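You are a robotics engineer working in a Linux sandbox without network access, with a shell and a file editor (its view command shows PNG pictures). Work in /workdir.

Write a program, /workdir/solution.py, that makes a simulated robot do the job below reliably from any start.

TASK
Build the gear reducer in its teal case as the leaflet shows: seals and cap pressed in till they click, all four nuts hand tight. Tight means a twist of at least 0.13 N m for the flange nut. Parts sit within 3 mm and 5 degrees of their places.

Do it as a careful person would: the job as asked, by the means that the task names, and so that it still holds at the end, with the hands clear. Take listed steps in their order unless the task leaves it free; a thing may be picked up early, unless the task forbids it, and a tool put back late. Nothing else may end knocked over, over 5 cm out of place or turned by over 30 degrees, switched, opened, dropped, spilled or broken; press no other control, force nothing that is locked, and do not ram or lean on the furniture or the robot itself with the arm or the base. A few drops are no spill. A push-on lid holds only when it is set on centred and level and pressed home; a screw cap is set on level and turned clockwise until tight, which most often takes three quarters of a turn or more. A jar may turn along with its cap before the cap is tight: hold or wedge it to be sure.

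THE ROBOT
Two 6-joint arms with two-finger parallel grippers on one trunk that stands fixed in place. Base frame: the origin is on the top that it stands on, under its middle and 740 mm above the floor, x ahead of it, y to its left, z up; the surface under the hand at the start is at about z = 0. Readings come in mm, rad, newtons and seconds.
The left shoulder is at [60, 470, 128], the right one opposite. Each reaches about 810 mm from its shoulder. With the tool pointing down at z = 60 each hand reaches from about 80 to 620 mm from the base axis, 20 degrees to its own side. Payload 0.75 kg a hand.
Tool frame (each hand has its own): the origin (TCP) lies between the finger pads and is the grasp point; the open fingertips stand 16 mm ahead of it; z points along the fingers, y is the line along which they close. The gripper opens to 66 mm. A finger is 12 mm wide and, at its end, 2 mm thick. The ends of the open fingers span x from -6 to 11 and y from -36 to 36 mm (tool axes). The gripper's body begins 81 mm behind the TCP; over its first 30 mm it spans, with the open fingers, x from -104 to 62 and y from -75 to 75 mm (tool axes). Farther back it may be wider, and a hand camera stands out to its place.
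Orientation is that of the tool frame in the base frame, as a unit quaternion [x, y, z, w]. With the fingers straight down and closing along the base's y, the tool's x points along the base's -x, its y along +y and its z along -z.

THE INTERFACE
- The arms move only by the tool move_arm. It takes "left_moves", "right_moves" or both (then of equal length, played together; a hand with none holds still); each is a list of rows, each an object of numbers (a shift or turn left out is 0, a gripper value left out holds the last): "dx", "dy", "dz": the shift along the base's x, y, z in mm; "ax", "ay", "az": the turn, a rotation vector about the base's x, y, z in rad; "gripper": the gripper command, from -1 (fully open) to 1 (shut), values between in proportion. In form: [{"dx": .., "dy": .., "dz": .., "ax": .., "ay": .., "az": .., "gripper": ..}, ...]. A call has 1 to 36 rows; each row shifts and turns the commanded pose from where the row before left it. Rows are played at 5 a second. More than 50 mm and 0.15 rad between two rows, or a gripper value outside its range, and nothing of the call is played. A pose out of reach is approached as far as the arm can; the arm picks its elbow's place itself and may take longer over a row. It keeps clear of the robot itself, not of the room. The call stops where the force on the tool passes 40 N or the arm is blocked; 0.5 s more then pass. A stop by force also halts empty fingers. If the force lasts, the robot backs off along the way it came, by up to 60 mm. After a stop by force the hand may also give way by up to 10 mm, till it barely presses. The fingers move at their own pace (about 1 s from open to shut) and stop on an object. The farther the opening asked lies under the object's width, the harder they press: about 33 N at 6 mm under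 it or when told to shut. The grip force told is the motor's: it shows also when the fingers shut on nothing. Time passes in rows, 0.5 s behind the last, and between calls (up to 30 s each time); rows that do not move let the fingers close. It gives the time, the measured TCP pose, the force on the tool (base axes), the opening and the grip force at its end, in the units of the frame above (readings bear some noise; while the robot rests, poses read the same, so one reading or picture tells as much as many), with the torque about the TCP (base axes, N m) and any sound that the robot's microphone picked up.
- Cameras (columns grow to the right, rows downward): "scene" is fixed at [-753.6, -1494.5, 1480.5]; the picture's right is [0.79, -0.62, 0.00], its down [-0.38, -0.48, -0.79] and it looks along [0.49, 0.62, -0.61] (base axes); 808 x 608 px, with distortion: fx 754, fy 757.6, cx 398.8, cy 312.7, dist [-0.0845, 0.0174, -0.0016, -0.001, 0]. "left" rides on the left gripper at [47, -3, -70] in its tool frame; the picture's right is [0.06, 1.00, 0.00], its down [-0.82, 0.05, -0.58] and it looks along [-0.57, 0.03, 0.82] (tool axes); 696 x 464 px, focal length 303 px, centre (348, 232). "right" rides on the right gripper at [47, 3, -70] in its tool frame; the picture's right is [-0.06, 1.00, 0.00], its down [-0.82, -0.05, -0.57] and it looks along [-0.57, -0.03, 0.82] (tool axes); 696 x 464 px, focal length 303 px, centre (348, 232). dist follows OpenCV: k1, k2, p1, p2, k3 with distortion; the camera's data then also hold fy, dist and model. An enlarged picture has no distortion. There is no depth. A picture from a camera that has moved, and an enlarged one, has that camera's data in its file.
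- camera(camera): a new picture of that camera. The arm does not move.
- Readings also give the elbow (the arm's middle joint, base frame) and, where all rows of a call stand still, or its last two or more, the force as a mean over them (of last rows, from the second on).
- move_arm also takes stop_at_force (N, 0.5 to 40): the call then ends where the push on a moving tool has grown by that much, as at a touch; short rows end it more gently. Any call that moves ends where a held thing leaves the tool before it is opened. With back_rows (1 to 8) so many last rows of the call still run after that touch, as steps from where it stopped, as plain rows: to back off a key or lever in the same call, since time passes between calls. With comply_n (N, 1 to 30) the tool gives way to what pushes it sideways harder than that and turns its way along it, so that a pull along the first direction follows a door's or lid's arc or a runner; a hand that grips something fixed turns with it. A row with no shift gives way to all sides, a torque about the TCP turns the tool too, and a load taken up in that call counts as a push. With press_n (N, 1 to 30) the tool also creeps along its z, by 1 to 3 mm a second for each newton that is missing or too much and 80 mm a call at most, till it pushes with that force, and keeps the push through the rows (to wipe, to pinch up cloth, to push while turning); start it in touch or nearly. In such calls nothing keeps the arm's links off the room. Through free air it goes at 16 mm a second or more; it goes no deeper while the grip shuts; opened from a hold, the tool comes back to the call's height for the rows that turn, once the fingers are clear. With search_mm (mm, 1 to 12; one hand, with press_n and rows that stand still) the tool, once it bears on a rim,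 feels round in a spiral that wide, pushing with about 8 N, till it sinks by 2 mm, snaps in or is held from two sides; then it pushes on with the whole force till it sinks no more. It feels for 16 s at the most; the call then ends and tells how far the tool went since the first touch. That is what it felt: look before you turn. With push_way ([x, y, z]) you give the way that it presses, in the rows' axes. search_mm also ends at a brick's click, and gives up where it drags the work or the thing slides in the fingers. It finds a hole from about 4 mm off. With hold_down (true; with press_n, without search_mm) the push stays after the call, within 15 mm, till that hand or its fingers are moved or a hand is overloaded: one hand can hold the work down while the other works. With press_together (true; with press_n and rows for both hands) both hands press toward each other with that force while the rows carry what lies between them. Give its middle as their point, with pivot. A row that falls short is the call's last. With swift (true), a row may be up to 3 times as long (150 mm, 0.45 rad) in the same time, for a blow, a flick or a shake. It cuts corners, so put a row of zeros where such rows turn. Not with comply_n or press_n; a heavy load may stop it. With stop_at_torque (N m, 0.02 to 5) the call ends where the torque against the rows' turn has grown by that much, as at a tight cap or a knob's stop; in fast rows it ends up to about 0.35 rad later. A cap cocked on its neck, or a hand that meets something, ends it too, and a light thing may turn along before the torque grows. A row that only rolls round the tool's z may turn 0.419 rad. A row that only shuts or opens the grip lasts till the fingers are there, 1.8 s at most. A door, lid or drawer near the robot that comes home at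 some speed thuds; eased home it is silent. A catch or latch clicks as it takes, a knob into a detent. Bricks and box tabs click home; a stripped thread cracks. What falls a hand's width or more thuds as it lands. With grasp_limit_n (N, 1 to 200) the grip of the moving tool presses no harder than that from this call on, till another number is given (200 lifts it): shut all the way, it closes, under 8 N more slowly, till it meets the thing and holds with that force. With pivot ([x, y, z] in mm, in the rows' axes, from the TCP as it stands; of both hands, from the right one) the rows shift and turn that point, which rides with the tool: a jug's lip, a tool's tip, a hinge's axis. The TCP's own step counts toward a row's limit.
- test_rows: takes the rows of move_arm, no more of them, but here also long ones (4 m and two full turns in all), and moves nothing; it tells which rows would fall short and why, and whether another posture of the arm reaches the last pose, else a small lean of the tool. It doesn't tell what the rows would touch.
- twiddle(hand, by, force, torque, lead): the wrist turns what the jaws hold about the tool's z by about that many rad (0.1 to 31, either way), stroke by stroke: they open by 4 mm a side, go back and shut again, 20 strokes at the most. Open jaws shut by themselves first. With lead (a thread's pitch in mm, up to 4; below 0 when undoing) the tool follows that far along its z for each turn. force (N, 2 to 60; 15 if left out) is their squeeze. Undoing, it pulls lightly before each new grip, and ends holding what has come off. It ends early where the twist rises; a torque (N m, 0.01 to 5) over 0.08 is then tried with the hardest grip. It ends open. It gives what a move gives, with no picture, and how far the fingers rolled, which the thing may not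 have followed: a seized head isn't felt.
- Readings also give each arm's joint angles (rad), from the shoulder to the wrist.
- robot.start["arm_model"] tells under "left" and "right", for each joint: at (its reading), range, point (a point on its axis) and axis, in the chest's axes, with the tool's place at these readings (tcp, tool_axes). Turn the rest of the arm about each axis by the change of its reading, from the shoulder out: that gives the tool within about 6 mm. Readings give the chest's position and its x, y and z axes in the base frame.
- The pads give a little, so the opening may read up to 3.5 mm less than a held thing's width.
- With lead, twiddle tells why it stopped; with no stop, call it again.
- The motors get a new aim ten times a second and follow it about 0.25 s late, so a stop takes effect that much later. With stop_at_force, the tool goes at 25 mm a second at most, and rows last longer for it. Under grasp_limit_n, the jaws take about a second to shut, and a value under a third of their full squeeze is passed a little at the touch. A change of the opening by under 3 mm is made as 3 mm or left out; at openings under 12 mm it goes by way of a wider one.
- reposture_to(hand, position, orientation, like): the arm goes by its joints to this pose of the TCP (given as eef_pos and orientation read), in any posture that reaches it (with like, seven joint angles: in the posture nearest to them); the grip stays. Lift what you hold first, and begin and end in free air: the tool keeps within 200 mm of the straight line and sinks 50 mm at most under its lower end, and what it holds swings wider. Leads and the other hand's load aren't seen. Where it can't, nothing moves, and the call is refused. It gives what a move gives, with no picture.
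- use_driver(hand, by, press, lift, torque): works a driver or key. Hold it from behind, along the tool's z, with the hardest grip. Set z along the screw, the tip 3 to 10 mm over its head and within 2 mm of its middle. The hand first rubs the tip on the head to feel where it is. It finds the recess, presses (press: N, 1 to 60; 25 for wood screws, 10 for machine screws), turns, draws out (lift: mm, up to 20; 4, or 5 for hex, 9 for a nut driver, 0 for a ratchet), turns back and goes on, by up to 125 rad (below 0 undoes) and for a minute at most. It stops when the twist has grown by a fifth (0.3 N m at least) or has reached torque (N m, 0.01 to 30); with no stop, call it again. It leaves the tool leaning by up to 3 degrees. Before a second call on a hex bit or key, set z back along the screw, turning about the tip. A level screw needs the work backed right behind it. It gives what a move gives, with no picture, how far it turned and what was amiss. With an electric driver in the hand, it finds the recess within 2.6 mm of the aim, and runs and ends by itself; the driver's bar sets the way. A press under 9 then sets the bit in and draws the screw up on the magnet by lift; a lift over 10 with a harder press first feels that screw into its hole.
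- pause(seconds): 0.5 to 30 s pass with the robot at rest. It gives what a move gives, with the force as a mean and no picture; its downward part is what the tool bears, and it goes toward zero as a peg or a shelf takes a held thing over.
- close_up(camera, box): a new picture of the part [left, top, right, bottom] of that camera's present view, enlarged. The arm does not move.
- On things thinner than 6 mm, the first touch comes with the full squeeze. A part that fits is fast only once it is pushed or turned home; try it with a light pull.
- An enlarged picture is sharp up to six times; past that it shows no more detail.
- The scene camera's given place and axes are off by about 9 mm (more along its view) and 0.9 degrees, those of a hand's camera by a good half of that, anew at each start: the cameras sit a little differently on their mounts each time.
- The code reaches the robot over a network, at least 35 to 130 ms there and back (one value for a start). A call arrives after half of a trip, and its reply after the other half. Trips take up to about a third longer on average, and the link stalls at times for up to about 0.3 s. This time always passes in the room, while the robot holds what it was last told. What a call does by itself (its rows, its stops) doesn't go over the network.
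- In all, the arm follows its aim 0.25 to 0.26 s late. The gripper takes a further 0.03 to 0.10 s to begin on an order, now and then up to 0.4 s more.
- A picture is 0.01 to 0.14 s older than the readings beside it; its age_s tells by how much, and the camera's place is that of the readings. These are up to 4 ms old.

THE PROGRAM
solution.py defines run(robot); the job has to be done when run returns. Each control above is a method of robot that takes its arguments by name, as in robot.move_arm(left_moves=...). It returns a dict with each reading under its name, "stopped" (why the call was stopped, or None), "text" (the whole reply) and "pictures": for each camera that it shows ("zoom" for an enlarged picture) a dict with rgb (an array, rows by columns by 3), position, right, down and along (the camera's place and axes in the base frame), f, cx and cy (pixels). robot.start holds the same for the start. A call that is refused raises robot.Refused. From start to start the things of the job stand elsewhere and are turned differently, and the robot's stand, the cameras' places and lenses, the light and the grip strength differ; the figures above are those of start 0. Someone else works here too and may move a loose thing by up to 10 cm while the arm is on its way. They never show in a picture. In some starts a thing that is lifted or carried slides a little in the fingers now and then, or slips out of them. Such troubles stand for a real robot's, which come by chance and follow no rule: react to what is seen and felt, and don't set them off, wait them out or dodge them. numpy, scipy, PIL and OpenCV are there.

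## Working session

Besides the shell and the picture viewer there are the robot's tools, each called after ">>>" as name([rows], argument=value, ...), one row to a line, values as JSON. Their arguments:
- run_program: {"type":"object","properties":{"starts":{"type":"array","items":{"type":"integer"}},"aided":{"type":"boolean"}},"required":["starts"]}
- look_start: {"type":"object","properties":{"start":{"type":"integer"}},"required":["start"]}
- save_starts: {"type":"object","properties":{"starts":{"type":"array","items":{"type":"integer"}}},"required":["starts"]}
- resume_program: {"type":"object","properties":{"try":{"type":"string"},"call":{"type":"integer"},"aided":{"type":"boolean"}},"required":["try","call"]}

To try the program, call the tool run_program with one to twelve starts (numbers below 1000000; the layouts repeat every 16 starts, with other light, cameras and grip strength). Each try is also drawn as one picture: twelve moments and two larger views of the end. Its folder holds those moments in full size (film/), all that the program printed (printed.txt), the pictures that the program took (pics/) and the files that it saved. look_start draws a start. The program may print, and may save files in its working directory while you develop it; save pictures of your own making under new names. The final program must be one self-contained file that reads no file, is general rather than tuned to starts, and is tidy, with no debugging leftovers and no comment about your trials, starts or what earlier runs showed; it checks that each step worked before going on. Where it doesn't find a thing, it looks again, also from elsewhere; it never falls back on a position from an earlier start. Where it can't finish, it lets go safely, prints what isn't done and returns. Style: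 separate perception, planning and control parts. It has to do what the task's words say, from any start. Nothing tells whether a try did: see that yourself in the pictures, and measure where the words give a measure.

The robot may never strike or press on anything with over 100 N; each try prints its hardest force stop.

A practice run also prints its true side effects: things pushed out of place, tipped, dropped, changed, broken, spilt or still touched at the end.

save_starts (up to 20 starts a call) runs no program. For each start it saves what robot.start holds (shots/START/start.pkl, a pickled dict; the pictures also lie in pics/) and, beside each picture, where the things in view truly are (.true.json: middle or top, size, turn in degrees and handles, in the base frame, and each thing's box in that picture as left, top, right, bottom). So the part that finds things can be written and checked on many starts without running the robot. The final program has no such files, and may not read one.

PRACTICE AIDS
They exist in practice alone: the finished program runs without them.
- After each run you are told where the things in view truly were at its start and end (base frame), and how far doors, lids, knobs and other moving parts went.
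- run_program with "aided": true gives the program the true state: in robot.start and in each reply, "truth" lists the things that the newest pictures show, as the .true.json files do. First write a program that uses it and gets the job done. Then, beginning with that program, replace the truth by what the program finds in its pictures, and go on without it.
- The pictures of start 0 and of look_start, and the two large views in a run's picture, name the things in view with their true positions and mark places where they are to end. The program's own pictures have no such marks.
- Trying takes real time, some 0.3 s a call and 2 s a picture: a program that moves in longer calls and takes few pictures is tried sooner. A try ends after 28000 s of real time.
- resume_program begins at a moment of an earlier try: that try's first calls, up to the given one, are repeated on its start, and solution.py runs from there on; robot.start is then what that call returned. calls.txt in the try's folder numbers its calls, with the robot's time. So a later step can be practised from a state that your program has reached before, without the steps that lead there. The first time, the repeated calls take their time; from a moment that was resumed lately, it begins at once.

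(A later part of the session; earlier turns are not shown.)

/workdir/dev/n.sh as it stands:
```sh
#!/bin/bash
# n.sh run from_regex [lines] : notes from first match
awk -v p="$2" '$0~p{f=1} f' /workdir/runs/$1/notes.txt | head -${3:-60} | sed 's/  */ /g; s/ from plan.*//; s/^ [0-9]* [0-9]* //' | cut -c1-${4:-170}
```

```bash
cd /workdir; for s in 16 18 19 20 22 25 28 29; do echo "== $s"; grep -E "TROUBLE|GAVE|BUILT|CRASH|>>|STALLED" runs/043_start$s/notes.txt | grep -v "heard\|stop_at_torque\|twist" | sed 's/  */ /g' | cut -c1-190 | head -24; done
```

```text
== 16
 608 517 c378 p132 TROUBLE Trouble('the wheel does not enter its place')
 637 555 c403 p141 >> stopped in row 5 (right hand): the arm was blocked; the commanded pose is now the measured one 
1477 1084 c809 p267 >> stopped in row 3 (right hand): the force on the tool passed its limit at 43 N (the readings are from after the stop); the commanded pose is now the measured one 
1793 1385 c953 p289 >> stopped in row 11 (right hand): the torque grew by the amount asked; the commanded pose is now the measured one 
1903 1479 c1026 p308 STALLED [-0.38 -0.56 2.13 0.36 -0.2 -0.03]
1913 1491 c1035 p309 >> stopped in row 3 (right hand): the held thing left the tool; the commanded pose is now the measured one 
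1932 1513 c1051 p313 >> stopped in row 3 (right hand): the held thing left the tool; the commanded pose is now the measured one 
2013 1598 c1116 p333 TROUBLE Missing('the nut is not in its place')
2316 1944 c1303 p377 >> stopped in row 3 (right hand): the torque grew by the amount asked; the commanded pose is now the measured one 
2553 2178 c1395 p390 >> stopped in row 4 (left hand): the torque grew by the amount asked; the commanded pose is now the measured one 
2784 2501 c1583 p405 >> stopped in row 9 (left hand): the held thing left the tool; the commanded pose is now the measured one 
2786 2504 c1585 p405 TROUBLE Slipped('the left hand has lost its part')
2786 2504 c1585 p405 TROUBLE Missing('no nut is within reach')
2814 2537 c1625 p431 TROUBLE Missing('no nut is within reach')
2845 2573 c1665 p457 TROUBLE Missing('no nut is within reach')
2878 2608 c1705 p483 TROUBLE Missing('no nut is within reach')
2914 2651 c1748 p510 TROUBLE Missing('the nut is not where it was')
2942 2686 c1788 p536 TROUBLE Missing('no nut is within reach')
2968 2722 c1828 p562 TROUBLE Missing('no nut is within reach')
2995 2758 c1868 p588 GAVE UP Hopeless('the nut could not be fitted')
== 18
 213 179 c141 p65 TROUBLE Missing('the small bearing is not where it was')
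 321 253 c193 p93 STALLED [0.29 1.29 4.4 0.5 0.11 0.17]
 387 329 c264 p117 STALLED [-0.14 -0.2 4.42 0.46 0.19 -0.2 ]
 397 343 c276 p119 >> stopped in row 5 (right hand): the arm was blocked; the commanded pose is now the measured one 
 401 347 c279 p120 >> stopped in row 4 (right hand): the arm was blocked; the commanded pose is now the measured one 
 404 350 c282 p121 >> stopped in row 4 (right hand): the arm was blocked; the commanded pose is now the measured one 
 404 350 c282 p121 TROUBLE Trouble('the right arm was stopped on its way')
 419 370 c298 p126 >> stopped in row 4 (right hand): the arm was blocked; the commanded pose is now the measured one 
 425 375 c301 p127 >> stopped in row 5 (right hand): the arm was blocked; the commanded pose is now the measured one 
 438 386 c311 p130 TROUBLE Trouble('the right arm was stopped on its way')
1499 1195 c877 p292 >> stopped in row 4 (right hand): the torque grew by the amount asked; the commanded pose is now the measured one 
1826 1422 c968 p305 >> stopped in row 3 (right hand): the torque grew by the amount asked; the commanded pose is now the measured one 
1888 1459 c995 p311 STALLED [-0.12 -0.33 1.96 0.07 0.08 -0.23]
1922 1485 c1016 p315 >> stopped in row 3 (right hand): the torque grew by the amount asked; the commanded pose is now the measured one 
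2173 1720 c1106 p328 >> stopped in row 5 (left hand): the torque grew by the amount asked; the commanded pose is now the measured one 
2220 1756 c1126 p332 STALLED [ 0.15 1.07 3.09 0.38 -0.2 -0.14]
2534 2055 c1272 p348 >> stopped in row 5 (left hand): the torque grew by the amount asked; the commanded pose is now the measured one 
2569 2066 c1283 p350 BUILT
== 19
 738 524 c371 p134 TROUBLE Trouble('the wheel does not enter its place')
 982 725 c528 p181 TROUBLE Missing('no layshaft is within reach')
1552 1218 c916 p307 STALLED [ 1.14 1.12 6.66 0.41 -0.23 0.12]
1562 1227 c924 p308 STALLED [ 0.41 1.11 2.82 0.48 -0.53 -0.06]
1576 1236 c932 p309 STALLED [ 0.48 1.95 1.89 0.75 -0.52 -0.06]
1592 1246 c940 p310 STALLED [ 1.26 0.67 7.69 0.54 -0.72 0.05]
1592 1246 c940 p310 TROUBLE Missing('the fingers do not get round the small bearing')
1652 1307 c989 p338 STALLED [-0.4 -0.63 3.25 -0.42 -0.21 0.3 ]
1657 1313 c995 p339 STALLED [ 0.49 -1.26 2.61 -0.44 -0.51 0.08]
1661 1321 c1002 p340 STALLED [-0.6 0.47 2.5 -0.49 0.49 0.54]
1667 1330 c1010 p341 STALLED [ 0.34 -0.33 2.07 -0.21 -0.03 0.03]
1667 1330 c1010 p341 TROUBLE Missing('the fingers do not get round the small bearing')
2439 1865 c1332 p431 >> stopped in row 6 (right hand): the torque grew by the amount asked; the commanded pose is now the measured one 
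2519 1938 c1390 p447 >> stopped in row 4 (right hand): the held thing left the tool; the commanded pose is now the measured one 
2538 1959 c1406 p451 STALLED [-0.66 -0.32 3.46 0.23 0.05 -0.19]
2774 2230 c1533 p462 >> stopped in row 4 (right hand): the torque grew by the amount asked; the commanded pose is now the measured one 
3004 2476 c1638 p477 >> stopped in row 6 (left hand): the torque grew by the amount asked; the commanded pose is now the measured one 
3026 2492 c1651 p480 TROUBLE Missing('the nut is not where it was')
3335 2881 c1889 p517 >> stopped in row 9 (left hand): the torque grew by the amount asked; the commanded pose is now the measured one 
3360 2891 c1899 p519 BUILT
== 20
 150 107 c84 p45 TROUBLE Missing('the large bearing is not where it was')
 493 447 c327 p137 STALLED [ 0.96 0.59 4.93 -0.13 -0.33 0.19]
 603 561 c419 p167 TROUBLE Missing('the layshaft is not in its place')
 650 594 c459 p193 TROUBLE Missing('no layshaft is within reach')
 703 640 c499 p219 TROUBLE Missing('no layshaft is within reach')
 760 687 c539 p245 TROUBLE Missing('no layshaft is within reach')
 808 734 c579 p271 TROUBLE Missing('no layshaft is within reach')
 853 778 c619 p297 TROUBLE Missing('no layshaft is within reach')
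 906 820 c659 p323 TROUBLE Missing('no layshaft is within reach')
 953 867 c699 p349 TROUBLE Missing('no layshaft is within reach')
1008 910 c739 p375 GAVE UP Hopeless('the layshaft could not be fitted')
== 22
 210 159 c119 p56 TROUBLE Missing('the small bearing is not where it was')
 342 264 c197 p94 STALLED [ 0.88 -2.46 6.28 -0.51 -0.41 0.16]
1513 1123 c825 p283 STALLED [ 0.39 2.91 4.23 0.74 -0.17 -0.28]
1514 1125 c828 p284 TROUBLE Missing('the nut is not where it was')
1839 1472 c1025 p336 >> stopped in row 3 (right hand): the torque grew by the amount asked; the commanded pose is now the measured one 
1909 1500 c1043 p340 TROUBLE Missing('the nut is not where it was')
2168 1768 c1169 p380 >> stopped in row 3 (right hand): the torque grew by the amount asked; the commanded pose is now the measured one 
2370 2006 c1266 p393 >> stopped in row 5 (left hand): the torque grew by the amount asked; the commanded pose is now the measured one 
2669 2235 c1362 p406 >> stopped in row 4 (left hand): the torque grew by the amount asked; the commanded pose is now the measured one 
2694 2247 c1372 p408 BUILT
== 25
 543 406 c291 p112 TROUBLE Missing('the sleeve is not where it was')
 599 460 c341 p140 STALLED [-0.17 0.18 6.92 0.8 -0.16 -0.33]
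 722 575 c439 p171 STALLED [-0.83 -0.67 4.06 0.43 -0.01 -0.04]
 728 584 c447 p172 STALLED [-1.27 0.01 2.55 -0.54 0. -0.03]
 733 592 c454 p173 STALLED [-1.18 -0.57 4.97 -0.13 0.03 -0.37]
1150 850 c680 p241 >> stopped in row 6 (right hand): the arm was blocked (hand on something outside); the commanded pose is now the measured one 
1150 850 c680 p241 TROUBLE Trouble('the right arm was stopped on its way')
1150 850 c680 p241 TROUBLE Missing('no small bearing is within reach')
1183 879 c720 p267 TROUBLE Missing('no small bearing is within reach')
1218 913 c760 p293 TROUBLE Missing('no small bearing is within reach')
1254 945 c800 p319 TROUBLE Missing('no small bearing is within reach')
1286 978 c840 p345 TROUBLE Missing('no small bearing is within reach')
1320 1011 c880 p371 TROUBLE Missing('no small bearing is within reach')
1353 1042 c920 p397 TROUBLE Missing('no small bearing is within reach')
1385 1074 c960 p423 GAVE UP Hopeless('the small bearing could not be fitted')
== 28
 238 193 c147 p67 STALLED [-0.06 -2.83 4.69 -0.78 -0.28 0.06]
 245 202 c155 p68 STALLED [ 0.88 -2.44 4.61 -0.74 -0.11 -0.04]
 290 254 c196 p79 STALLED [ 1.07 1.89 6.1 0.71 -0.45 0. ]
 439 411 c312 p114 TROUBLE Missing('the sleeve is not where it was')
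 494 460 c356 p141 TROUBLE Missing('the sleeve is not where it was')
 543 512 c400 p168 TROUBLE Missing('the sleeve is not where it was')
 595 564 c444 p195 TROUBLE Missing('the sleeve is not where it was')
 653 619 c488 p222 TROUBLE Missing('the sleeve is not where it was')
 704 668 c532 p249 TROUBLE Missing('the sleeve is not where it was')
 764 722 c576 p276 TROUBLE Missing('the sleeve is not where it was')
 810 754 c616 p302 GAVE UP Hopeless('the sleeve could not be fitted')
== 29
 419 345 c244 p99 >> stopped in row 5 (right hand): the arm was blocked; the commanded pose is now the measured one 
 960 816 c624 p216 STALLED [-0.01 0.7 5.03 0.29 -0.48 -0.03]
1616 1234 c862 p271 >> stopped in row 5 (right hand): the torque grew by the amount asked; the commanded pose is now the measured one 
1899 1466 c956 p286 >> stopped in row 3 (right hand): the torque grew by the amount asked; the commanded pose is now the measured one 
2205 1740 c1073 p305 >> stopped in row 3 (left hand): the torque grew by the amount asked; the commanded pose is now the measured one 
2541 2019 c1203 p330 >> stopped in row 4 (left hand): the torque grew by the amount asked; the commanded pose is now the measured one 
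2573 2032 c1213 p332 BUILT
```

```bash
cd /workdir; dev/n.sh 043_start29 "CHECKPOINT nut 1" 95 200
```

```text
1405 1014 c777 p259 CHECKPOINT nut 1 777
1407 1014 c777 p259 PLAN nut [161.91 0.59 -0.27] right 0.0 [ 0. 0. 90. 60.] 33 True
1411 1020 c780 p260 sight nut 0.56 [ 0.04 -1.08 0.29 0.01 -0.06 -1.01]
1413 1023 c783 p261 sight nut 0.56 [ 0.13 -0.13 0.41 0. -0.05 -0.35]
1415 1027 c786 p261 at grasp [-0.14 -1.7 -0.68 -0.19 0.21 -0.16]
1416 1029 c787 p261 gripped 16.1 17
1418 1030 c789 p262 in hand 0.6 33 [ 0.08 -0.39 -0.54 -0.03 -2.02 -0.31] [-1.38 -0.4 -1.42 0.15 -2.24 -0.47]
1421 1033 c791 p263 in hand 0.62 34 [ 0.22 0.28 -0.66 0.05 0.27 -0.1 ] [-1.16 -0.12 -2.08 0.19 -1.97 -0.57]
1422 1033 c792 p264 case seen 0.74 487 [-0.18 0.05 -0.73 0.08 -0.08 0.05]
1424 1035 c793 p264 go 33.5 [0. 0.] [-1.02 -2.48 30.25 -0.24 0.07 -0.03] [2.5 4.8 0.8]
1424 1035 c794 p265 in hand 0.57 32 [0.54 0.15 0.29 0. 0.03 0.65] [-0.62 0.04 -1.79 0.21 -1.94 0.08]
1425 1035 c795 p266 case seen 0.64 268 [-0.66 0.19 -1.15 0.16 -0.16 0.09]
1426 1037 c796 p266 go 26.5 [0. 0.] [-1.29 -0.33 26.12 0.44 -0.3 -0.02] [2.5 4.4 0.5]
1428 1039 c797 p266 go 21.5 [0. 0.] [ 0.01 -0.17 22.96 0.98 -0.5 0.27] [1. 4.2 0.4]
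1429 1040 c798 p266 go 14.0 [0. 0.] [ 0.14 -0.31 16.46 0.65 -0.16 0.03] [-2.9 -3.5 2.1]
1430 1042 c799 p266 go 21.5 [0. 0.] [ 0.37 -0.13 20.37 -0.1 0.18 -0.42] [-2.2 -3.6 -0.5]
1431 1042 c800 p267 in hand 0.62 34 [-0.12 0.05 0.25 -0.03 0.15 0.5 ] [-0.74 0.09 -1.54 0.18 -1.79 0.58]
1432 1044 c801 p267 go 14.0 [0. 0.] [-0.84 -1.07 12.9 -0.55 -0.03 -0.07] [0.9 0.2 0.8]
1432 1044 c801 p267 ENTERED 17.5 1
1433 1045 c802 p267 go 7.5 [0. 0.] [-0.86 -0.65 9.97 -0.11 -0.3 0.21] [-1.5 -1.1 13.8]
1435 1046 c803 p267 go 5.5 [0. 0.] [-0.92 -0.52 9.96 0.26 -0.48 0.22] [-0.7 0. 14.4]
1436 1048 c804 p267 go 3.5 [0. 0.] [-0.88 -0.51 9.84 0.31 -0.58 0.22] [-0.3 -1.5 15.4]
1437 1048 c805 p268 in hand 0.57 31 [ 1.21 -0.23 -0.09 -0.28 10.2 1.27] [ 0.47 -0.14 -1.63 -0.03 8.42 1.84]
1441 1053 c810 p269 case seen 0.69 695 [-0.29 0.18 -1.06 0.05 -0.1 0.12]
1443 1053 c811 p270 INSPECT nut 0.71 65 [ -1.17 -1.17 12.82 -2.95 1.08 -24.37]
1443 1053 c811 p270 TRUTH 
1445 1056 c813 p271 case seen 0.67 598 [-0.32 0.25 -1.16 0.1 -0.1 0.14]
1445 1056 c813 p271 strokes right [ 0. 120.]
1454 1071 c818 p271 turned 3.8 [ 0.54 -2.77 26.73] 18.7 [1.5 0.9 8.2] [-0.23 0.34 0.02] False
1467 1091 c824 p271 turned 7.9 [ 0.07 -2.46 24.94] 18.2 [ 0.6 -0.5 10.2] [-0.25 0.49 0.04] False
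1481 1112 c830 p271 turned 12.1 [ 0.23 -2.17 24.08] 17.8 [-1.2 -0.2 11.1] [-0.26 0.48 0.06] False
1495 1133 c837 p271 turned 16.3 [ 0.65 -4.05 24.13] 16.3 [ 3.8 3.8 -8.4] [ 0. 0.03 -0.04] False
1506 1150 c841 p271 turned 20.5 [-0.51 -1.76 22.93] 16.3 [2.2 6.4 0.4] [-0.29 0.32 0.05] False
1518 1168 c845 p271 turned 24.7 [-0.33 -2.07 22.41] 16.3 [ 2. 7.1 -0.3] [-0.28 0.2 0.01] False
1534 1186 c849 p271 turned 28.9 [-0.2 -1.59 20.49] 16.3 [ 1.8 7.1 -0.2] [-0.34 0.27 0.02] False
1561 1204 c854 p271 turned 33.1 [-0.16 -1.97 19.73] 16.3 [ 1.9 6.6 -0.3] [-0.3 0.3 0.05] False
1589 1222 c858 p271 turned 37.3 [-0.43 -1.78 19.17] 16.3 [2.1 7.1 0.2] [-0.24 0.11 0.02] False
1616 1234 c862 p271 >> stopped in row 5 (right hand): the torque grew by the amount asked; the commanded pose is now the measured one 
1624 1235 c863 p271 twist 0.04 0.007 [ 0.14 -0.06 0.06] 0.02 16.1
1632 1236 c864 p271 twist 0.08 0.038 [0.02 0.05 0.24] 0.02 16.1
1641 1238 c865 p271 twist 0.12 0.069 [ 0.11 -0.1 0.32] 0.02 16.3
1649 1239 c866 p271 turned 37.8 [-1.98 0.82 19.91] 16.1 [-3.7 -7.8 5.4] [-0.08 -0.04 -0.07] True
1659 1247 c872 p272 case seen 0.74 767 [-0.24 0.2 -1.45 0.03 -0.1 0.09]
1660 1247 c873 p273 INSPECT nut 0.71 67 [-0.29 -0.17 -0.03 -2.02 -0.14 -8.73]
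1660 1247 c873 p273 TRUTH 
1660 1247 c873 p273 CHECKPOINT nut 2 873
1661 1247 c873 p273 PLAN nut [ 312.95 -200.18 -0.15] right 0.0 [ 0. 0. 30. 50.] 32 True
1665 1253 c876 p274 sight nut 0.61 [-0.25 1.22 0.52 0.03 -0.01 -7.71]
1665 1253 c876 p274 PLAN nut [ 312.69 -198.95 0.37] right 0.0 [ 0. 0. 30. 50.] 32 True
1668 1257 c879 p275 sight nut 0.65 [ 0.15 0.07 0.12 0.04 -0.01 0.8 ]
1670 1259 c882 p276 sight nut 0.65 [-0.7 -0.03 0.02 0.04 -0.02 0.74]
1671 1262 c884 p276 at grasp [-1.17 -0.92 -0.52 -0.21 0.03 0.12]
1672 1263 c885 p276 gripped 16.1 17
1674 1265 c887 p277 in hand 0.56 31 [-0.31 0.11 -0.35 -0. -1.26 -0.43] [-1.5 0.13 -0.78 -0.21 -1.28 -0.31]
1677 1268 c889 p278 in hand 0.57 32 [-0.72 -0.07 -0.47 0.03 -0.13 0.51] [-2.22 0.06 -1.25 -0.17 -1.41 0.2 ]
1678 1268 c890 p279 case seen 0.62 487 [ 0.85 -0.51 -0.41 -0.04 0.08 0.16]
1679 1271 c891 p279 go 33.5 [0. 0.] [-2.73 -3.32 30.4 0.24 0.27 0.06] [4.4 5.4 0.2]
1680 1271 c892 p280 in hand 0.57 32 [ 1.27 0.14 0.58 0.01 4.58 -0.11] [-0.94 0.2 -0.67 -0.15 3.17 0.09]
1681 1271 c893 p281 case seen 0.44 303 [-0.15 -0.79 -1.09 -0.1 -0.06 0.13]
1682 1272 c894 p281 go 26.5 [0. 0.] [-0.54 -1.04 26.96 -0.09 0.09 -0.1 ] [ 5.9 5.6 -0.1]
1683 1274 c895 p281 go 21.5 [0. 0.] [-0.12 -0.69 22.29 0.11 -0.07 -0.06] [ 4. 5.6 -0.4]
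1685 1276 c896 p281 go 14.0 [0. 0.] [-0.11 -1.1 16.35 0.16 -0.43 -0.29] [3.8 4.2 1.8]
1686 1277 c897 p281 go 21.5 [0. 0.] [ 0.4 -0.84 22.91 0.25 -0.65 -0.43] [-1.3 -0.8 -2.3]
1687 1277 c898 p282 in hand 0.6 34 [-0.15 -0.05 0.07 0.04 -0.27 -0.55] [-1.1 0.14 -0.6 -0.1 2.9 -0.46]
1689 1279 c899 p282 go 14.0 [0. 0.] [-0.16 -0.32 15.97 0.25 0.33 0. ] [-5. -4.7 0.4]
1690 1281 c900 p282 go 21.5 [0. 0.] [ 0.19 -0.43 21.82 0.16 0.54 -0.03] [-3.2 -3.7 -1.7]
1691 1282 c901 p282 go 14.0 [0. 0.] [-0.04 -0.22 15.61 -0.49 -0.02 0.21] [-4.1 -4.3 8.7]
1691 1282 c901 p282 ENTERED 17.5 2
1692 1284 c902 p282 go 7.5 [0. 0.] [-0.19 -0.84 8.9 -0.48 -0.02 0.14] [ 0.3 -1.6 9.2]
1693 1285 c903 p282 go 5.5 [0. 0.] [-0.15 -0.73 8.78 -0.43 -0.13 0.15] [-0.4 -2.4 14.1]
1695 1286 c904 p282 go 3.5 [0. 0.] [-0.2 -0.76 8.73 -0.24 -0.28 0.26] [-0.2 -2. 14.6]
1695 1286 c905 p283 in hand 0.61 35 [ 0.64 -0.03 -0.43 -0.1 2.38 0.4 ] [-0.46 0.11 -1.02 -0.22 5.28 -0.06]
1700 1292 c910 p284 case seen 0.6 493 [ 0.12 -1.64 -0.72 -0.16 0.14 0.08]
1702 1292 c911 p285 INSPECT nut 0.57 52 [-1.51 -1.25 14.48 -0.16 0.37 0.04]
1702 1292 c911 p285 TRUTH 
1704 1296 c913 p286 case seen 0.54 421 [-0.15 -0.93 -1.5 -0.02 0.15 0.21]
1704 1296 c913 p286 strokes right [ 0. 120.]
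1718 1313 c919 p286 turned 4.2 [ 0.98 -2.78 26.5 ] 16.3 [3.5 3. 2.5] [-0.09 0.04 0.07] False
1732 1332 c924 p286 turned 8.4 [ 1.01 -2.38 27.78] 16.3 [6. 4.1 2.3] [-0.02 0.09 0.05] False
1743 1349 c928 p286 turned 12.6 [ 0.99 -2.9 24.58] 16.3 [ 2.1 -0.5 -3.5] [ 0.21 -0.22 0.01] False
1755 1367 c932 p286 turned 16.8 [ 0.97 -2.5 23.5 ] 16.3 [ 5.6 5.2 -0.1] [-0.12 -0.01 0.01] False
1767 1384 c936 p286 turned 21.0 [ 0.92 -2.02 23.04] 16.1 [ 5.5 6.6 -0.1] [-0.08 0.09 0. ] False
1780 1402 c940 p286 turned 25.2 [ 1.09 -3.02 22.05] 16.3 [ 5.9 5.5 -0.3] [0. 0.02 0.03] False
1802 1420 c944 p286 turned 29.3 [ 0.88 -2.62 21.05] 16.3 [ 4.3 3.6 -0.5] [ 0.15 -0.15 0. ] False
1842 1437 c948 p286 turned 33.5 [ 0.96 -2.81 20.72] 16.3 [ 3.2 3.3 -0.1] [ 0.19 -0.07 0.03] False
1877 1455 c952 p286 turned 37.7 [ 0.89 -1.83 19.39] 16.3 [ 5.7 4.3 -1.5] [ 0.05 -0.05 0.11] False
1899 1466 c956 p286 >> stopped in row 3 (right hand): the torque grew by the amount asked; the commanded pose is now the measured one 
1905 1468 c957 p286 twist 0.04 0.012 [-0.23 0.09 0.27] 0.11 16.1
1912 1469 c958 p286 twist 0.08 0.047 [-0.14 0.12 0.36] 0.11 16.3
1920 1470 c959 p286 twist 0.12 0.08 [-0.01 -0.01 0.36] 0.11 16.3
1928 1471 c960 p286 twist 0.16 0.126 [0.06 0.02 0.43] 0.11 16.3
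1938 1472 c961 p286 turned 38.1 [-1.81 0.57 20.52] 16.3 [0.4 1.1 0.6] [ 0.06 -0.02 0.08] True
1949 1482 c967 p287 case seen 0.64 559 [ 0.46 -1.2 -0.67 -0.19 0.11 0.19]
1951 1482 c968 p288 INSPECT nut 0.67 62 [ -0.01 0.01 0.59 0.01 -0.66 -14.37]
1951 1482 c968 p288 TRUTH 
```

```bash
cd /workdir; dev/n.sh 043_start16 "CHECKPOINT wheel" 300 130 | awk '/CHECKPOINT sleeve/{exit} 1' | grep -v "in hand" | awk 'NR<24 || NR>44'; echo; dev/n.sh 043_start18 "CHECKPOINT wheel" 300 130 | awk '/CHECKPOINT sleeve/{exit} 1' | head -60
```

```text
c224 p91 CHECKPOINT wheel 224
c226 p92 key 0.096 266.1
c228 p93 key 0.095 77.9
c230 p94 key 0.053 157.4
c232 p95 key 0.07 47.0
c234 p96 key 0.28 244.6
c236 p97 key 0.353 244.1
c236 p97 PLAN wheel [256.95 91.01 1.88] right 0.0 [ 8. 0. 350. 350.] 32 True
c239 p98 sight wheel 0.68 [-0.67 -0.85 0.53 -0.12 0.02 -0.12]
c242 p99 sight wheel 0.73 [ 0.02 -0.04 -0.72 -0.1 -0.03 0.01]
c245 p99 at grasp [ 0.18 -0.12 -0.17 0.52 -0.15 -0.14]
c246 p99 gripped 38.5 38.4
c251 p102 case seen 0.68 80 [-0.29 -0.22 0.46 -0.05 0.11 0.05]
c252 p102 go 90.0 [0. 0.] [-0.53 1.76 85.46 -0.62 0.62 0.37] [ 5.6 6. -2.4]
c254 p104 case seen 0.77 122 [-0.12 -0.45 0.75 -0.15 0.18 -0.03]
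c255 p104 go 83.0 [0. 0.] [ 0.73 -0.53 83.23 -0.26 0.07 0.11] [ 5. 5.7 -2.2]
c256 p104 go 78.0 [0. 0.] [-1.09 0.11 78.58 0.02 -0.16 0.15] [ 5.2 4.8 -3.2]
c257 p104 go 70.5 [0. 0.] [ 1. -0.82 72.16 0.13 -0.19 -0. ] [ 5.2 6.2 -3. ]
c257 p104 ENTERED 74 0
c258 p104 go 23.0 [0. 0.] [ 0.73 -0.48 28.39 0.41 -0.17 0.02] [ 0.4 1.2 -3.1]
c259 p104 go 15.5 [0. 0.] [ 1.1 -0.66 18.26 0.48 -0.32 -0.04] [ 0.6 2.8 -2.5]
c260 p104 go 23.0 [0. 0.] [ 0.61 -0.73 26.1 0.32 -0.13 0.13] [-4.1 -4.6 -5.3]
c262 p105 go 15.5 [0. 0.] [ 0.81 -1.01 18.17 0.16 -0.26 0.04] [ 1.5 0.7 -2.3]
c289 p110 go 15.5 [-1.29 0.53] [ 0.27 -0.73 19.53 -0.19 0.08 -0.13] [ 2.3 0.3 -2.5]
c290 p110 go 23.0 [ 0.64 -1.36] [ 0.26 -1.38 25.9 0.01 0.5 0.28] [-0.5 0.3 -3.4]
c292 p111 go 15.5 [ 0.64 -1.36] [ 0.32 -1.07 19.22 0.22 0.06 0.34] [1.8 1.9 7.6]
c293 p111 go 23.0 [0.48 1.53] [ 0.51 -0.3 24.89 0.12 -0.43 0.14] [-3.6 -4.6 -4.6]
c294 p111 go 15.5 [0.48 1.53] [ 0.52 -0.36 19.68 0.23 -0.47 0.11] [-3.9 -4.9 -4.8]
c295 p111 go 23.0 [-1.47 -0.85] [-0.58 -1.54 20.57 -0.04 -0.06 0.51] [ 6.1 5.2 -5.5]
c297 p112 go 15.5 [-1.47 -0.85] [-0.43 -1.66 19.97 0.76 -0.82 0.21] [ 5.4 4.8 -2.3]
c298 p112 go 23.0 [ 1.76 -0.39] [ 1.5 -1.3 26.87 0.07 -0.23 0.32] [-5.2 -4.9 -5.4]
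c299 p112 go 15.5 [ 1.76 -0.39] [ 1.95 -0.76 19.44 0.39 -0.33 0.15] [0.8 1.8 2.4]
c300 p112 go 23.0 [-1.09 1.55] [ 0.09 -0.46 20.34 -0.43 0.48 -0.24] [ 6.4 3.3 -4.6]
c302 p113 go 15.5 [-1.09 1.55] [ 0.39 -0.82 19.17 0.27 -0.6 -0.16] [ 4.7 3.4 -3.4]
c307 p116 case seen 0.64 76 [ 0. -0.15 0.52 -0.07 0.11 0.02]
c308 p116 go 90.0 [0. 0.] [-0.29 -1.15 85.58 -0.24 0.14 -0.42] [ 5.2 6.3 -2.2]
c310 p118 case seen 0.73 122 [ 0.01 -0.54 0.52 -0.11 0.23 -0.02]
c311 p118 go 83.0 [0. 0.] [ 0.58 -0.13 85.89 0.11 -0.31 0.08] [ 3.9 3.6 -3.3]
c312 p118 go 78.0 [0. 0.] [ 0.09 0.77 78.21 0.49 0.04 0.03] [ 4.8 5.6 -3. ]
c313 p118 go 70.5 [0. 0.] [ 0.51 0.44 73.85 0.09 -0.42 0.26] [ 3.2 3.2 -4. ]
c314 p118 go 78.0 [0. 0.] [-0.08 0.26 78.16 0.1 -0.42 0.5 ] [ 0.3 -0.5 -6.5]
c316 p119 go 70.5 [0. 0.] [ 0.95 0.13 74.1 0.42 -0.12 -0.17] [ 1.9 0.7 -4.3]
c317 p119 go 78.0 [0. 0.] [ 0.86 -0.14 81.03 0.61 -0.21 -0.31] [-0.7 -0.1 -5.6]
c318 p119 go 70.5 [0. 0.] [ 0.11 0.98 74.28 0.5 -0.54 -0.14] [ 4. 4.6 -1. ]
c319 p119 go 78.0 [0.5 0. ] [ 0.91 0.18 80.17 0.01 -0.31 0.19] [-1.1 -0.9 -5.3]
c321 p120 go 70.5 [0.5 0. ] [ 0.96 -0.33 72.66 -0.01 -0.17 -0.27] [ 4.1 3.9 -2.5]
c322 p120 go 78.0 [-0.44 0.41] [-1.43 0.56 77.61 -0.22 0.04 -0.19] [-4.3 -4.5 -6. ]
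c323 p120 go 70.5 [-0.44 0.41] [ 0.61 0.69 70.03 0.01 0.34 -0.22] [ 0.6 0.7 -2.1]
c323 p120 ENTERED 74 4
c324 p120 go 23.0 [-0.44 0.41] [ 0.08 -0.55 24.44 0. 0.22 -0.09] [-1.7 -3.4 -3.5]
c325 p120 go 15.5 [-0.44 0.41] [ 0.65 0.07 19.39 0.27 -0.1 0.07] [ 3.1 -0.7 9.8]
c326 p120 go 23.0 [-0.44 0.41] [ 0.1 -0.77 20.84 -0.24 0.18 0.13] [-2.5 -4.1 -6.7]
c328 p121 go 15.5 [-0.44 0.41] [ 0.29 -0.25 19.33 0.05 0.22 0.24] [ 1.2 -1.7 10.8]
c329 p121 go 23.0 [-0.44 0.41] [ 0.11 -0.97 21.57 -0.11 0.23 0.02] [-3.1 -3.6 -5.6]
c330 p121 go 15.5 [-0.44 0.41] [ 0.47 -0.36 19.22 0.15 -0.09 -0.02] [ 1.3 -1. 10.6]
c331 p121 go 23.0 [0.06 0.41] [ 0.51 -0.55 22.36 -0.69 0.51 0.19] [-4.4 -3.9 -5.6]
c333 p122 go 15.5 [0.06 0.41] [ 0.48 -0.21 19.15 -0.33 0.83 0.14] [ 1.4 0.3 10.7]
c334 p122 go 23.0 [-0.88 0.81] [ 0.23 -1. 22.15 -0.6 0.16 0.01] [-2.5 -5.3 -6.4]
c335 p122 go 15.5 [-0.88 0.81] [ 0.65 -0.49 19.19 -0.33 -0.27 0.32] [ 0.9 -0.2 9.7]
c336 p122 go 23.0 [-0.38 -0.29] [ 0.36 -1.19 19.54 -0.11 0.31 -0.18] [ 4.9 5.3 -4.4]
c338 p123 go 15.5 [-0.38 -0.29] [ 0.12 -0.51 19.42 0.59 -0.27 0.02] [2.4 2.4 0.3]
c339 p123 go 23.0 [0.04 1.04] [ 0.31 0.1 23.17 -0.23 0.22 0.18] [-4.7 -5.4 -4.8]
c340 p123 go 15.5 [0.04 1.04] [ 0.86 0.18 19.18 0.21 -0.29 0.11] [ 1.1 -0.5 10.7]
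c341 p123 go 23.0 [-1.33 0.25] [-0.17 -0.99 21.76 -0.38 0.14 0.06] [-2.5 -4.7 -6.5]
c343 p124 go 15.5 [-1.33 0.25] [-0.08 -0.14 19.42 0.36 -0.18 -0.11] [ 1.5 -0.5 10.6]
c344 p124 go 23.0 [ 0.4 -0.13] [-0.21 -0.54 22.87 0.22 -0.01 0.15] [-4.7 -4.7 -5.3]
c345 p124 go 15.5 [ 0.4 -0.13] [ 0.3 -0.11 19.53 0.52 -0.22 0.12] [-0.8 0.7 11.2]
c346 p124 go 23.0 [-0.73 1.47] [-0.36 0.06 21.7 0.04 -0.32 0.26] [-3.3 -4.7 -5.7]
c348 p125 go 15.5 [-0.73 1.47] [ 0.72 0.34 19.17 0.39 -0.03 0.11] [ 1.9 -1.1 10.2]
c349 p125 go 23.0 [-1. -0.66] [ 0.64 -1.23 22.05 -0.25 0.04 0.12] [-3.1 -3.5 -5.7]
c350 p125 go 15.5 [-1. -0.66] [ 0.73 -0.62 19.09 0.24 -0.33 0.07] [ 1.7 0.1 11.3]
c351 p125 go 23.0 [0.78 0.85] [ 0.65 -0.04 22.83 -0.08 0.39 0. ] [-3.7 -5.9 -4.9]
c353 p126 go 15.5 [0.78 0.85] [ 0.92 0.65 19.66 0.34 0.19 0.1 ] [-0.1 -0.8 11. ]
c354 p126 go 23.0 [-1.74 0.94] [-0.01 -0.55 20.49 -0.34 0.06 -0.19] [-1.6 -3. -6.3]
c355 p126 go 15.5 [-1.74 0.94] [ 0.47 0. 19.54 0.03 -0.3 -0.11] [ 1.8 -1.2 11.4]
c356 p126 go 23.0 [ 0.19 -0.95] [ 0.2 -0.72 21.6 -0.31 0.05 0.43] [-2.3 -2.8 -5.3]
c358 p127 go 15.5 [ 0.19 -0.95] [ 0.29 -0.5 18.76 -0.01 0.31 0.21] [ 0.7 0.1 10.7]
c359 p127 go 23.0 [0.04 1.93] [ 0.86 0.16 21.06 -0.2 0.12 0.24] [-3.5 -6.3 -5.9]
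c360 p127 go 15.5 [0.04 1.93] [ 0.95 0.33 18.92 -0.19 -0.24 0.32] [-1. -3.4 11.8]
c361 p127 go 23.0 [-1.91 -0.45] [-0.34 -0.61 19.52 -0.23 0.02 0.23] [ 6.2 5.8 -4.3]
c363 p128 go 15.5 [-1.91 -0.45] [-0.38 -0.3 19.58 0.45 -0.41 0.17] [4.6 4.2 0.3]
c364 p128 go 23.0 [1.32 0.02] [ 1.33 -0.12 26.89 0.72 -0.66 0.27] [-1.5 -1.5 -6.8]
c365 p128 go 15.5 [1.32 0.02] [ 1.23 -0.04 19.18 0.06 -0.01 0.29] [-5.9 -5.8 -0.8]
c366 p128 go 23.0 [-1.54 1.96] [ 0.2 0.47 21.25 -0.77 0.53 0.11] [-2. -5.2 -4.7]
c368 p129 go 15.5 [-1.54 1.96] [ 0.59 0.11 18.52 -0.42 0.14 -0.01] [ 0.5 -1. 10.8]
c373 p131 go 16.0 [0. 0.] [ 0.16 -0.75 15.64 0.02 0.04 0.02] [-3.4 -5.4 -4.9]
c375 p132 go 9.0 [0. 0.] [-0.56 0.75 8.91 0.12 -0.39 -0.1 ] [ 0.2 1.6 -2.4]
c376 p132 go 0.0 [0. 0.] [-0.04 -0.89 -0.63 0.1 0.12 -0.04] [0.4 3.5 8.2]
c378 p132 TROUBLE Trouble('the wheel does not enter its place')
c380 p133 key 0.071 263.5
c382 p134 key 0.081 75.7
c384 p135 key 0.047 55.9
c386 p136 key 0.066 47.4
c388 p137 key 0.248 222.5
c390 p138 key 0.357 221.4
c390 p138 PLAN wheel [256.3 90.12 1.69] right 0.0 [ 8. 0. 320. 320.] 33 True
c393 p139 sight wheel 0.66 [-0.5 -0.9 0.64 -0.15 0. 0.08]
c396 p140 sight wheel 0.68 [-0.05 0.03 -0.53 -0.09 0.02 -0.1 ]
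c399 p140 at grasp [ 0.44 -0.43 -0.49 0.2 0.4 -0.17]
c400 p140 gripped 38.8 38.4
c403 p141 >> stopped in row 5 (right hand): the arm was blocked; the commanded pose is now the measured one 
c408 p144 case seen 0.66 19 [-0.15 -0.06 0.39 -0.01 0.03 -0. ]
c409 p144 go 90.0 [0. 0.] [-2.39 -2.08 81.88 -0.31 0.22 0.57] [ 3.8 4. -2.4]
c411 p146 case seen 0.66 109 [-0.09 -0.52 0.51 -0.03 -0.05 0.02]
c412 p146 go 83.0 [0. 0.] [ 1.48 0.08 85.08 0.26 -0.56 0.37] [-0.1 -0.2 -6.3]
c413 p146 go 78.0 [0. 0.] [-1.45 -0.35 76.28 0.09 -0.36 -0.15] [ 2.2 2.4 -4.7]
c414 p146 go 70.5 [0. 0.] [ 0.31 0.07 71.83 0.5 -0.62 -0.12] [ 3.8 5.2 -3.4]
c414 p146 ENTERED 74 0
c415 p146 go 23.0 [0. 0.] [-0.01 -0.53 28.55 0.35 -0.16 0.13] [ 0.1 0.6 -1.6]
c416 p146 go 15.5 [0. 0.] [-1.15 -0.86 17.59 0.58 -0.41 -0.03] [ 2.3 2.6 -2.2]
c417 p146 go 23.0 [0. 0.] [-0.96 -0.99 24.26 0.27 -0.07 -0.04] [-1.3 -1.8 -3.4]
c419 p147 go 15.5 [0. 0.] [-0.74 -1.37 17.56 -0.01 0.18 -0.31] [ 0.8 2.1 -2.6]
c420 p147 go 23.0 [0. 0.] [-0.95 -1.27 25.64 -0.27 0.14 -0.34] [-3.2 -4.7 -5.8]
c421 p147 go 15.5 [0. 0.] [-0.48 -0.98 18.38 0.14 -0.12 -0.24] [ 1.2 1. -2.4]
c422 p147 go 23.0 [0.5 0. ] [-1.14 -1.37 21.76 -0.54 0.39 0.2 ] [-2.6 -2.1 -5.5]
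c424 p148 go 15.5 [0.5 0. ] [-0.62 -1.15 19.91 -0.06 0.08 0.23] [0.5 0.2 7.6]
c425 p148 go 23.0 [-0.44 0.41] [-1. -1.13 26.56 0.3 0.02 -0.27] [-3.3 -3.5 -5.9]
c426 p148 go 15.5 [-0.44 0.41] [-0.49 -0.79 19.5 0.63 -0.31 -0.17] [ 1.4 -1.2 8.1]
c427 p148 go 23.0 [ 0.06 -0.7 ] [-1.04 -1.61 24.21 -0.67 0.25 0.25] [-3.6 -2.8 -5.3]
c429 p149 go 15.5 [ 0.06 -0.7 ] [-0.96 -0.65 19.92 0.26 -0.29 0.38] [0.6 0.2 8. ]
c430 p149 go 23.0 [0.49 0.63] [-0.8 -0.82 23.22 0.39 -0.27 -0.3 ] [-2.6 -2.5 -4.5]
c431 p149 go 15.5 [0.49 0.63] [-0.49 -0.5 17.66 0.7 -0.61 -0.36] [ 0.8 1.4 -2.8]
c432 p149 go 23.0 [-0.89 -0.16] [-1.58 -1.29 23.37 0.07 -0.13 0.12] [-3.2 -3.8 -6. ]
c434 p150 go 15.5 [-0.89 -0.16] [-1.26 -1.21 15.78 0.42 -0.36 -0.07] [ 4.2 2.8 -1.4]
c434 p150 ENTERED 19 7
c435 p150 go 0.0 [-0.89 -0.16] [-1.06 -1.22 4.16 0.33 -0.46 0.2 ] [ 0.2 -1. -3.1]
c436 p150 go -2.0 [-0.89 -0.16] [-0.82 -1.38 3.36 0.24 -0.54 0.19] [ 1.9 1.2 -2.5]
c437 p150 go -4.0 [-0.89 -0.16] [-0.87 -0.85 2.24 0.32 -0.62 0.01] [ 2.5 0.8 -2.8]
c443 p152 case seen 0.66 693 [ 0.13 -0.43 0.44 0.11 -0.2 -0.07]
c444 p153 INSPECT wheel 0.55 194 [-0.64 0.23 2.46 -0.14 0.16 0.59]
c444 p153 TRUTH bronze output wheel [ 1. -58.] t0 y-138.0 z[32.0, 58.0]

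c252 p113 CHECKPOINT wheel 252
c254 p114 key 0.265 6.3
c256 p115 key 0.2 7.1
c256 p115 PLAN wheel [165.97 92.41 0.78] right 0.0 [ 0. 0. 80. 80.] 36 True
c259 p116 sight wheel 0.56 [ 0.9 0.93 0.62 0.04 0.03 -0.99]
c262 p117 sight wheel 0.73 [ 0.66 -0.57 0.66 -0.22 0.07 -0.02]
c264 p117 STALLED [-0.14 -0.2 4.42 0.46 0.19 -0.2 ]
c267 p118 sight wheel 0.77 [ 0.05 -0.27 0.37 -0.15 0.08 -0. ]
c272 p118 at grasp [-0.47 -1.81 -2.97 -0.56 0.21 0.03]
c273 p118 gripped 38.8 38.4
c275 p119 in hand 0.78 224 [-0.38 -0.19 0.69 0.05 0.02 -0.05] [-1.11 -0.31 -2.8 0.53 -0.04 -0.03]
c276 p119 >> stopped in row 5 (right hand): the arm was blocked; the commanded pose is now the measured one 
c278 p120 in hand 0.73 211 [ 0.3 -0.22 0.44 -0.06 -0.14 0.07] [-0.81 -0.53 -2.36 0.47 -0.18 0.04]
c279 p120 >> stopped in row 4 (right hand): the arm was blocked; the commanded pose is now the measured one 
c281 p121 in hand 0.74 213 [-0.13 0.16 -0.12 0.05 0.13 -0.01] [-0.94 -0.37 -2.48 0.53 -0.06 0.04]
c282 p121 >> stopped in row 4 (right hand): the arm was blocked; the commanded pose is now the measured one 
c282 p121 TROUBLE Trouble('the right arm was stopped on its way')
c284 p122 key 0.241 6.3
c286 p123 key 0.195 7.1
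c286 p123 PLAN wheel [167.59 92.51 2.42] right 0.0 [ 0. 0. 80. 80.] 35 True
c289 p124 sight wheel 0.77 [ 2.45 3.72 0.44 -0.03 -0.02 -4.93]
c292 p125 sight wheel 0.76 [ 0.25 0.28 -0.79 -0.11 0.1 -0. ]
c294 p125 at grasp [ 0.34 -0.27 0.3 0.3 -0. 0.12]
c295 p125 gripped 38.4 38.4
c297 p126 in hand 0.77 222 [ 0.15 -0.34 0.32 0.11 -0.01 -0.05] [-0.25 -0.28 0.4 -0.14 0.16 0.07]
c298 p126 >> stopped in row 4 (right hand): the arm was blocked; the commanded pose is now the measured one 
c300 p127 in hand 0.74 216 [ 0.1 -0.18 -0.1 0.14 -0.02 0. ] [-0.15 -0.45 0.31 0. 0.14 0.07]
c301 p127 >> stopped in row 5 (right hand): the arm was blocked; the commanded pose is now the measured one 
c303 p128 in hand 0.75 218 [-0.35 0.07 0.1 -0.11 -0. 0.13] [-0.5 -0.38 0.41 -0.1 0.14 0.2 ]
c305 p129 in hand 0.73 215 [ 0.3 0.35 -0.02 -0.08 -0.19 -0.02] [-0.19 -0.03 0.39 -0.19 -0.05 0.19]
c306 p129 go 16.0 [0. 0.] [ 0.49 -2.7 18.21 0.06 -0.18 -0.22] [-0.5 0.8 -2.2]
c307 p130 in hand 0.75 220 [-0.27 -0.41 0.26 0.15 0.3 -0.1 ] [-0.46 -0.44 0.65 -0.03 0.24 0.09]
c308 p130 go 9.0 [0. 0.] [ 0.16 -0.4 4.5 -0.34 0.22 -0.26] [-1.2 -6.7 -4.6]
c309 p130 go 0.0 [0. 0.] [ 0.6 -0.15 -0.24 -0.41 0. -0.03] [-0.7 -8.9 -1.6]
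c311 p130 TROUBLE Trouble('the right arm was stopped on its way')
c313 p131 key 0.246 5.6
c315 p132 key 0.189 6.5
c315 p132 PLAN wheel [170.29 96.5 2.07] right 0.0 [ 4. 0. 50. 50.] 34 True
c318 p133 sight wheel 0.72 [ 0.2 -0.97 0.88 0.03 -0.02 -0.04]
c321 p134 sight wheel 0.79 [-0. 0.03 -0.86 -0.08 -0.1 -0.02]
c323 p134 at grasp [ 0.95 0.17 -0.15 0.51 -0.47 0.21]
c324 p134 gripped 38.4 38.4
c326 p135 in hand 0.75 215 [-0.45 -0.56 -0.13 0.11 -0.28 0.13] [-0.53 -0.38 -1.19 -0.57 0.13 0.36]
c328 p136 in hand 0.72 210 [ 0.07 0.19 1.13 0.41 0. -0.16] [-0.46 -0.19 -0.06 -0.16 0.14 0.21]
c329 p137 case seen 0.65 53 [ 0.16 -0.08 0.07 0.01 0.02 -0.02]
c330 p137 go 90.0 [0. 0.] [-7.07 -5.39 84.55 -0.41 0.76 -0.54] [ 3.6 5.7 -3.1]
c331 p138 in hand 0.69 201 [ 0.43 0.29 0.04 0.13 -0.07 0.02] [-0.02 0.09 -0.02 -0.03 0.06 0.23]
c332 p139 case seen 0.65 60 [-0.42 -0.66 0.47 -0.06 0.06 -0.03]
c333 p139 go 83.0 [0. 0.] [-0.75 0.2 89.4 0.57 -0.56 -0.02] [-3. -4.4 -5.3]
c334 p139 go 78.0 [0. 0.] [ 0.37 1.19 77.3 -0.09 0.01 0.12] [-3. -3.8 -6.3]
c335 p139 go 70.5 [0. 0.] [-1.21 -0.12 68.81 -0.24 0.3 0.05] [ 0.5 1.2 -2.9]
c335 p139 ENTERED 74 0
c336 p139 go 23.0 [0. 0.] [-1.82 -0.83 25.75 0.27 0.08 -0.27] [ 0.2 1.8 -1.2]
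c337 p139 go 15.5 [0. 0.] [-1.68 -0.84 17.33 0.62 -0.29 -0.18] [ 1. 3.8 -2. ]
c337 p139 ENTERED 19 0
c338 p139 go 0.0 [0. 0.] [-1.88 -0.31 5.01 0.89 -0.53 -0.41] [ 1.6 3.9 -2. ]
c339 p139 go -2.0 [0. 0.] [-1.81 -0.12 2.52 1.11 -0.61 -0.53] [ 1.8 4.4 -0.5]
c340 p139 go -4.0 [0. 0.] [-1.83 -0.18 1.31 1. -0.57 -0.54] [0. 2. 2.8]
c341 p140 in hand 0.62 181 [-0.12 0.17 -0.33 -0.32 0.6 -0.16] [-0.14 0.26 -0.35 -0.35 0.66 0.06]
c346 p141 case seen 0.62 703 [-0.26 -0.18 0.13 0.32 -0.1 -0.09]
```

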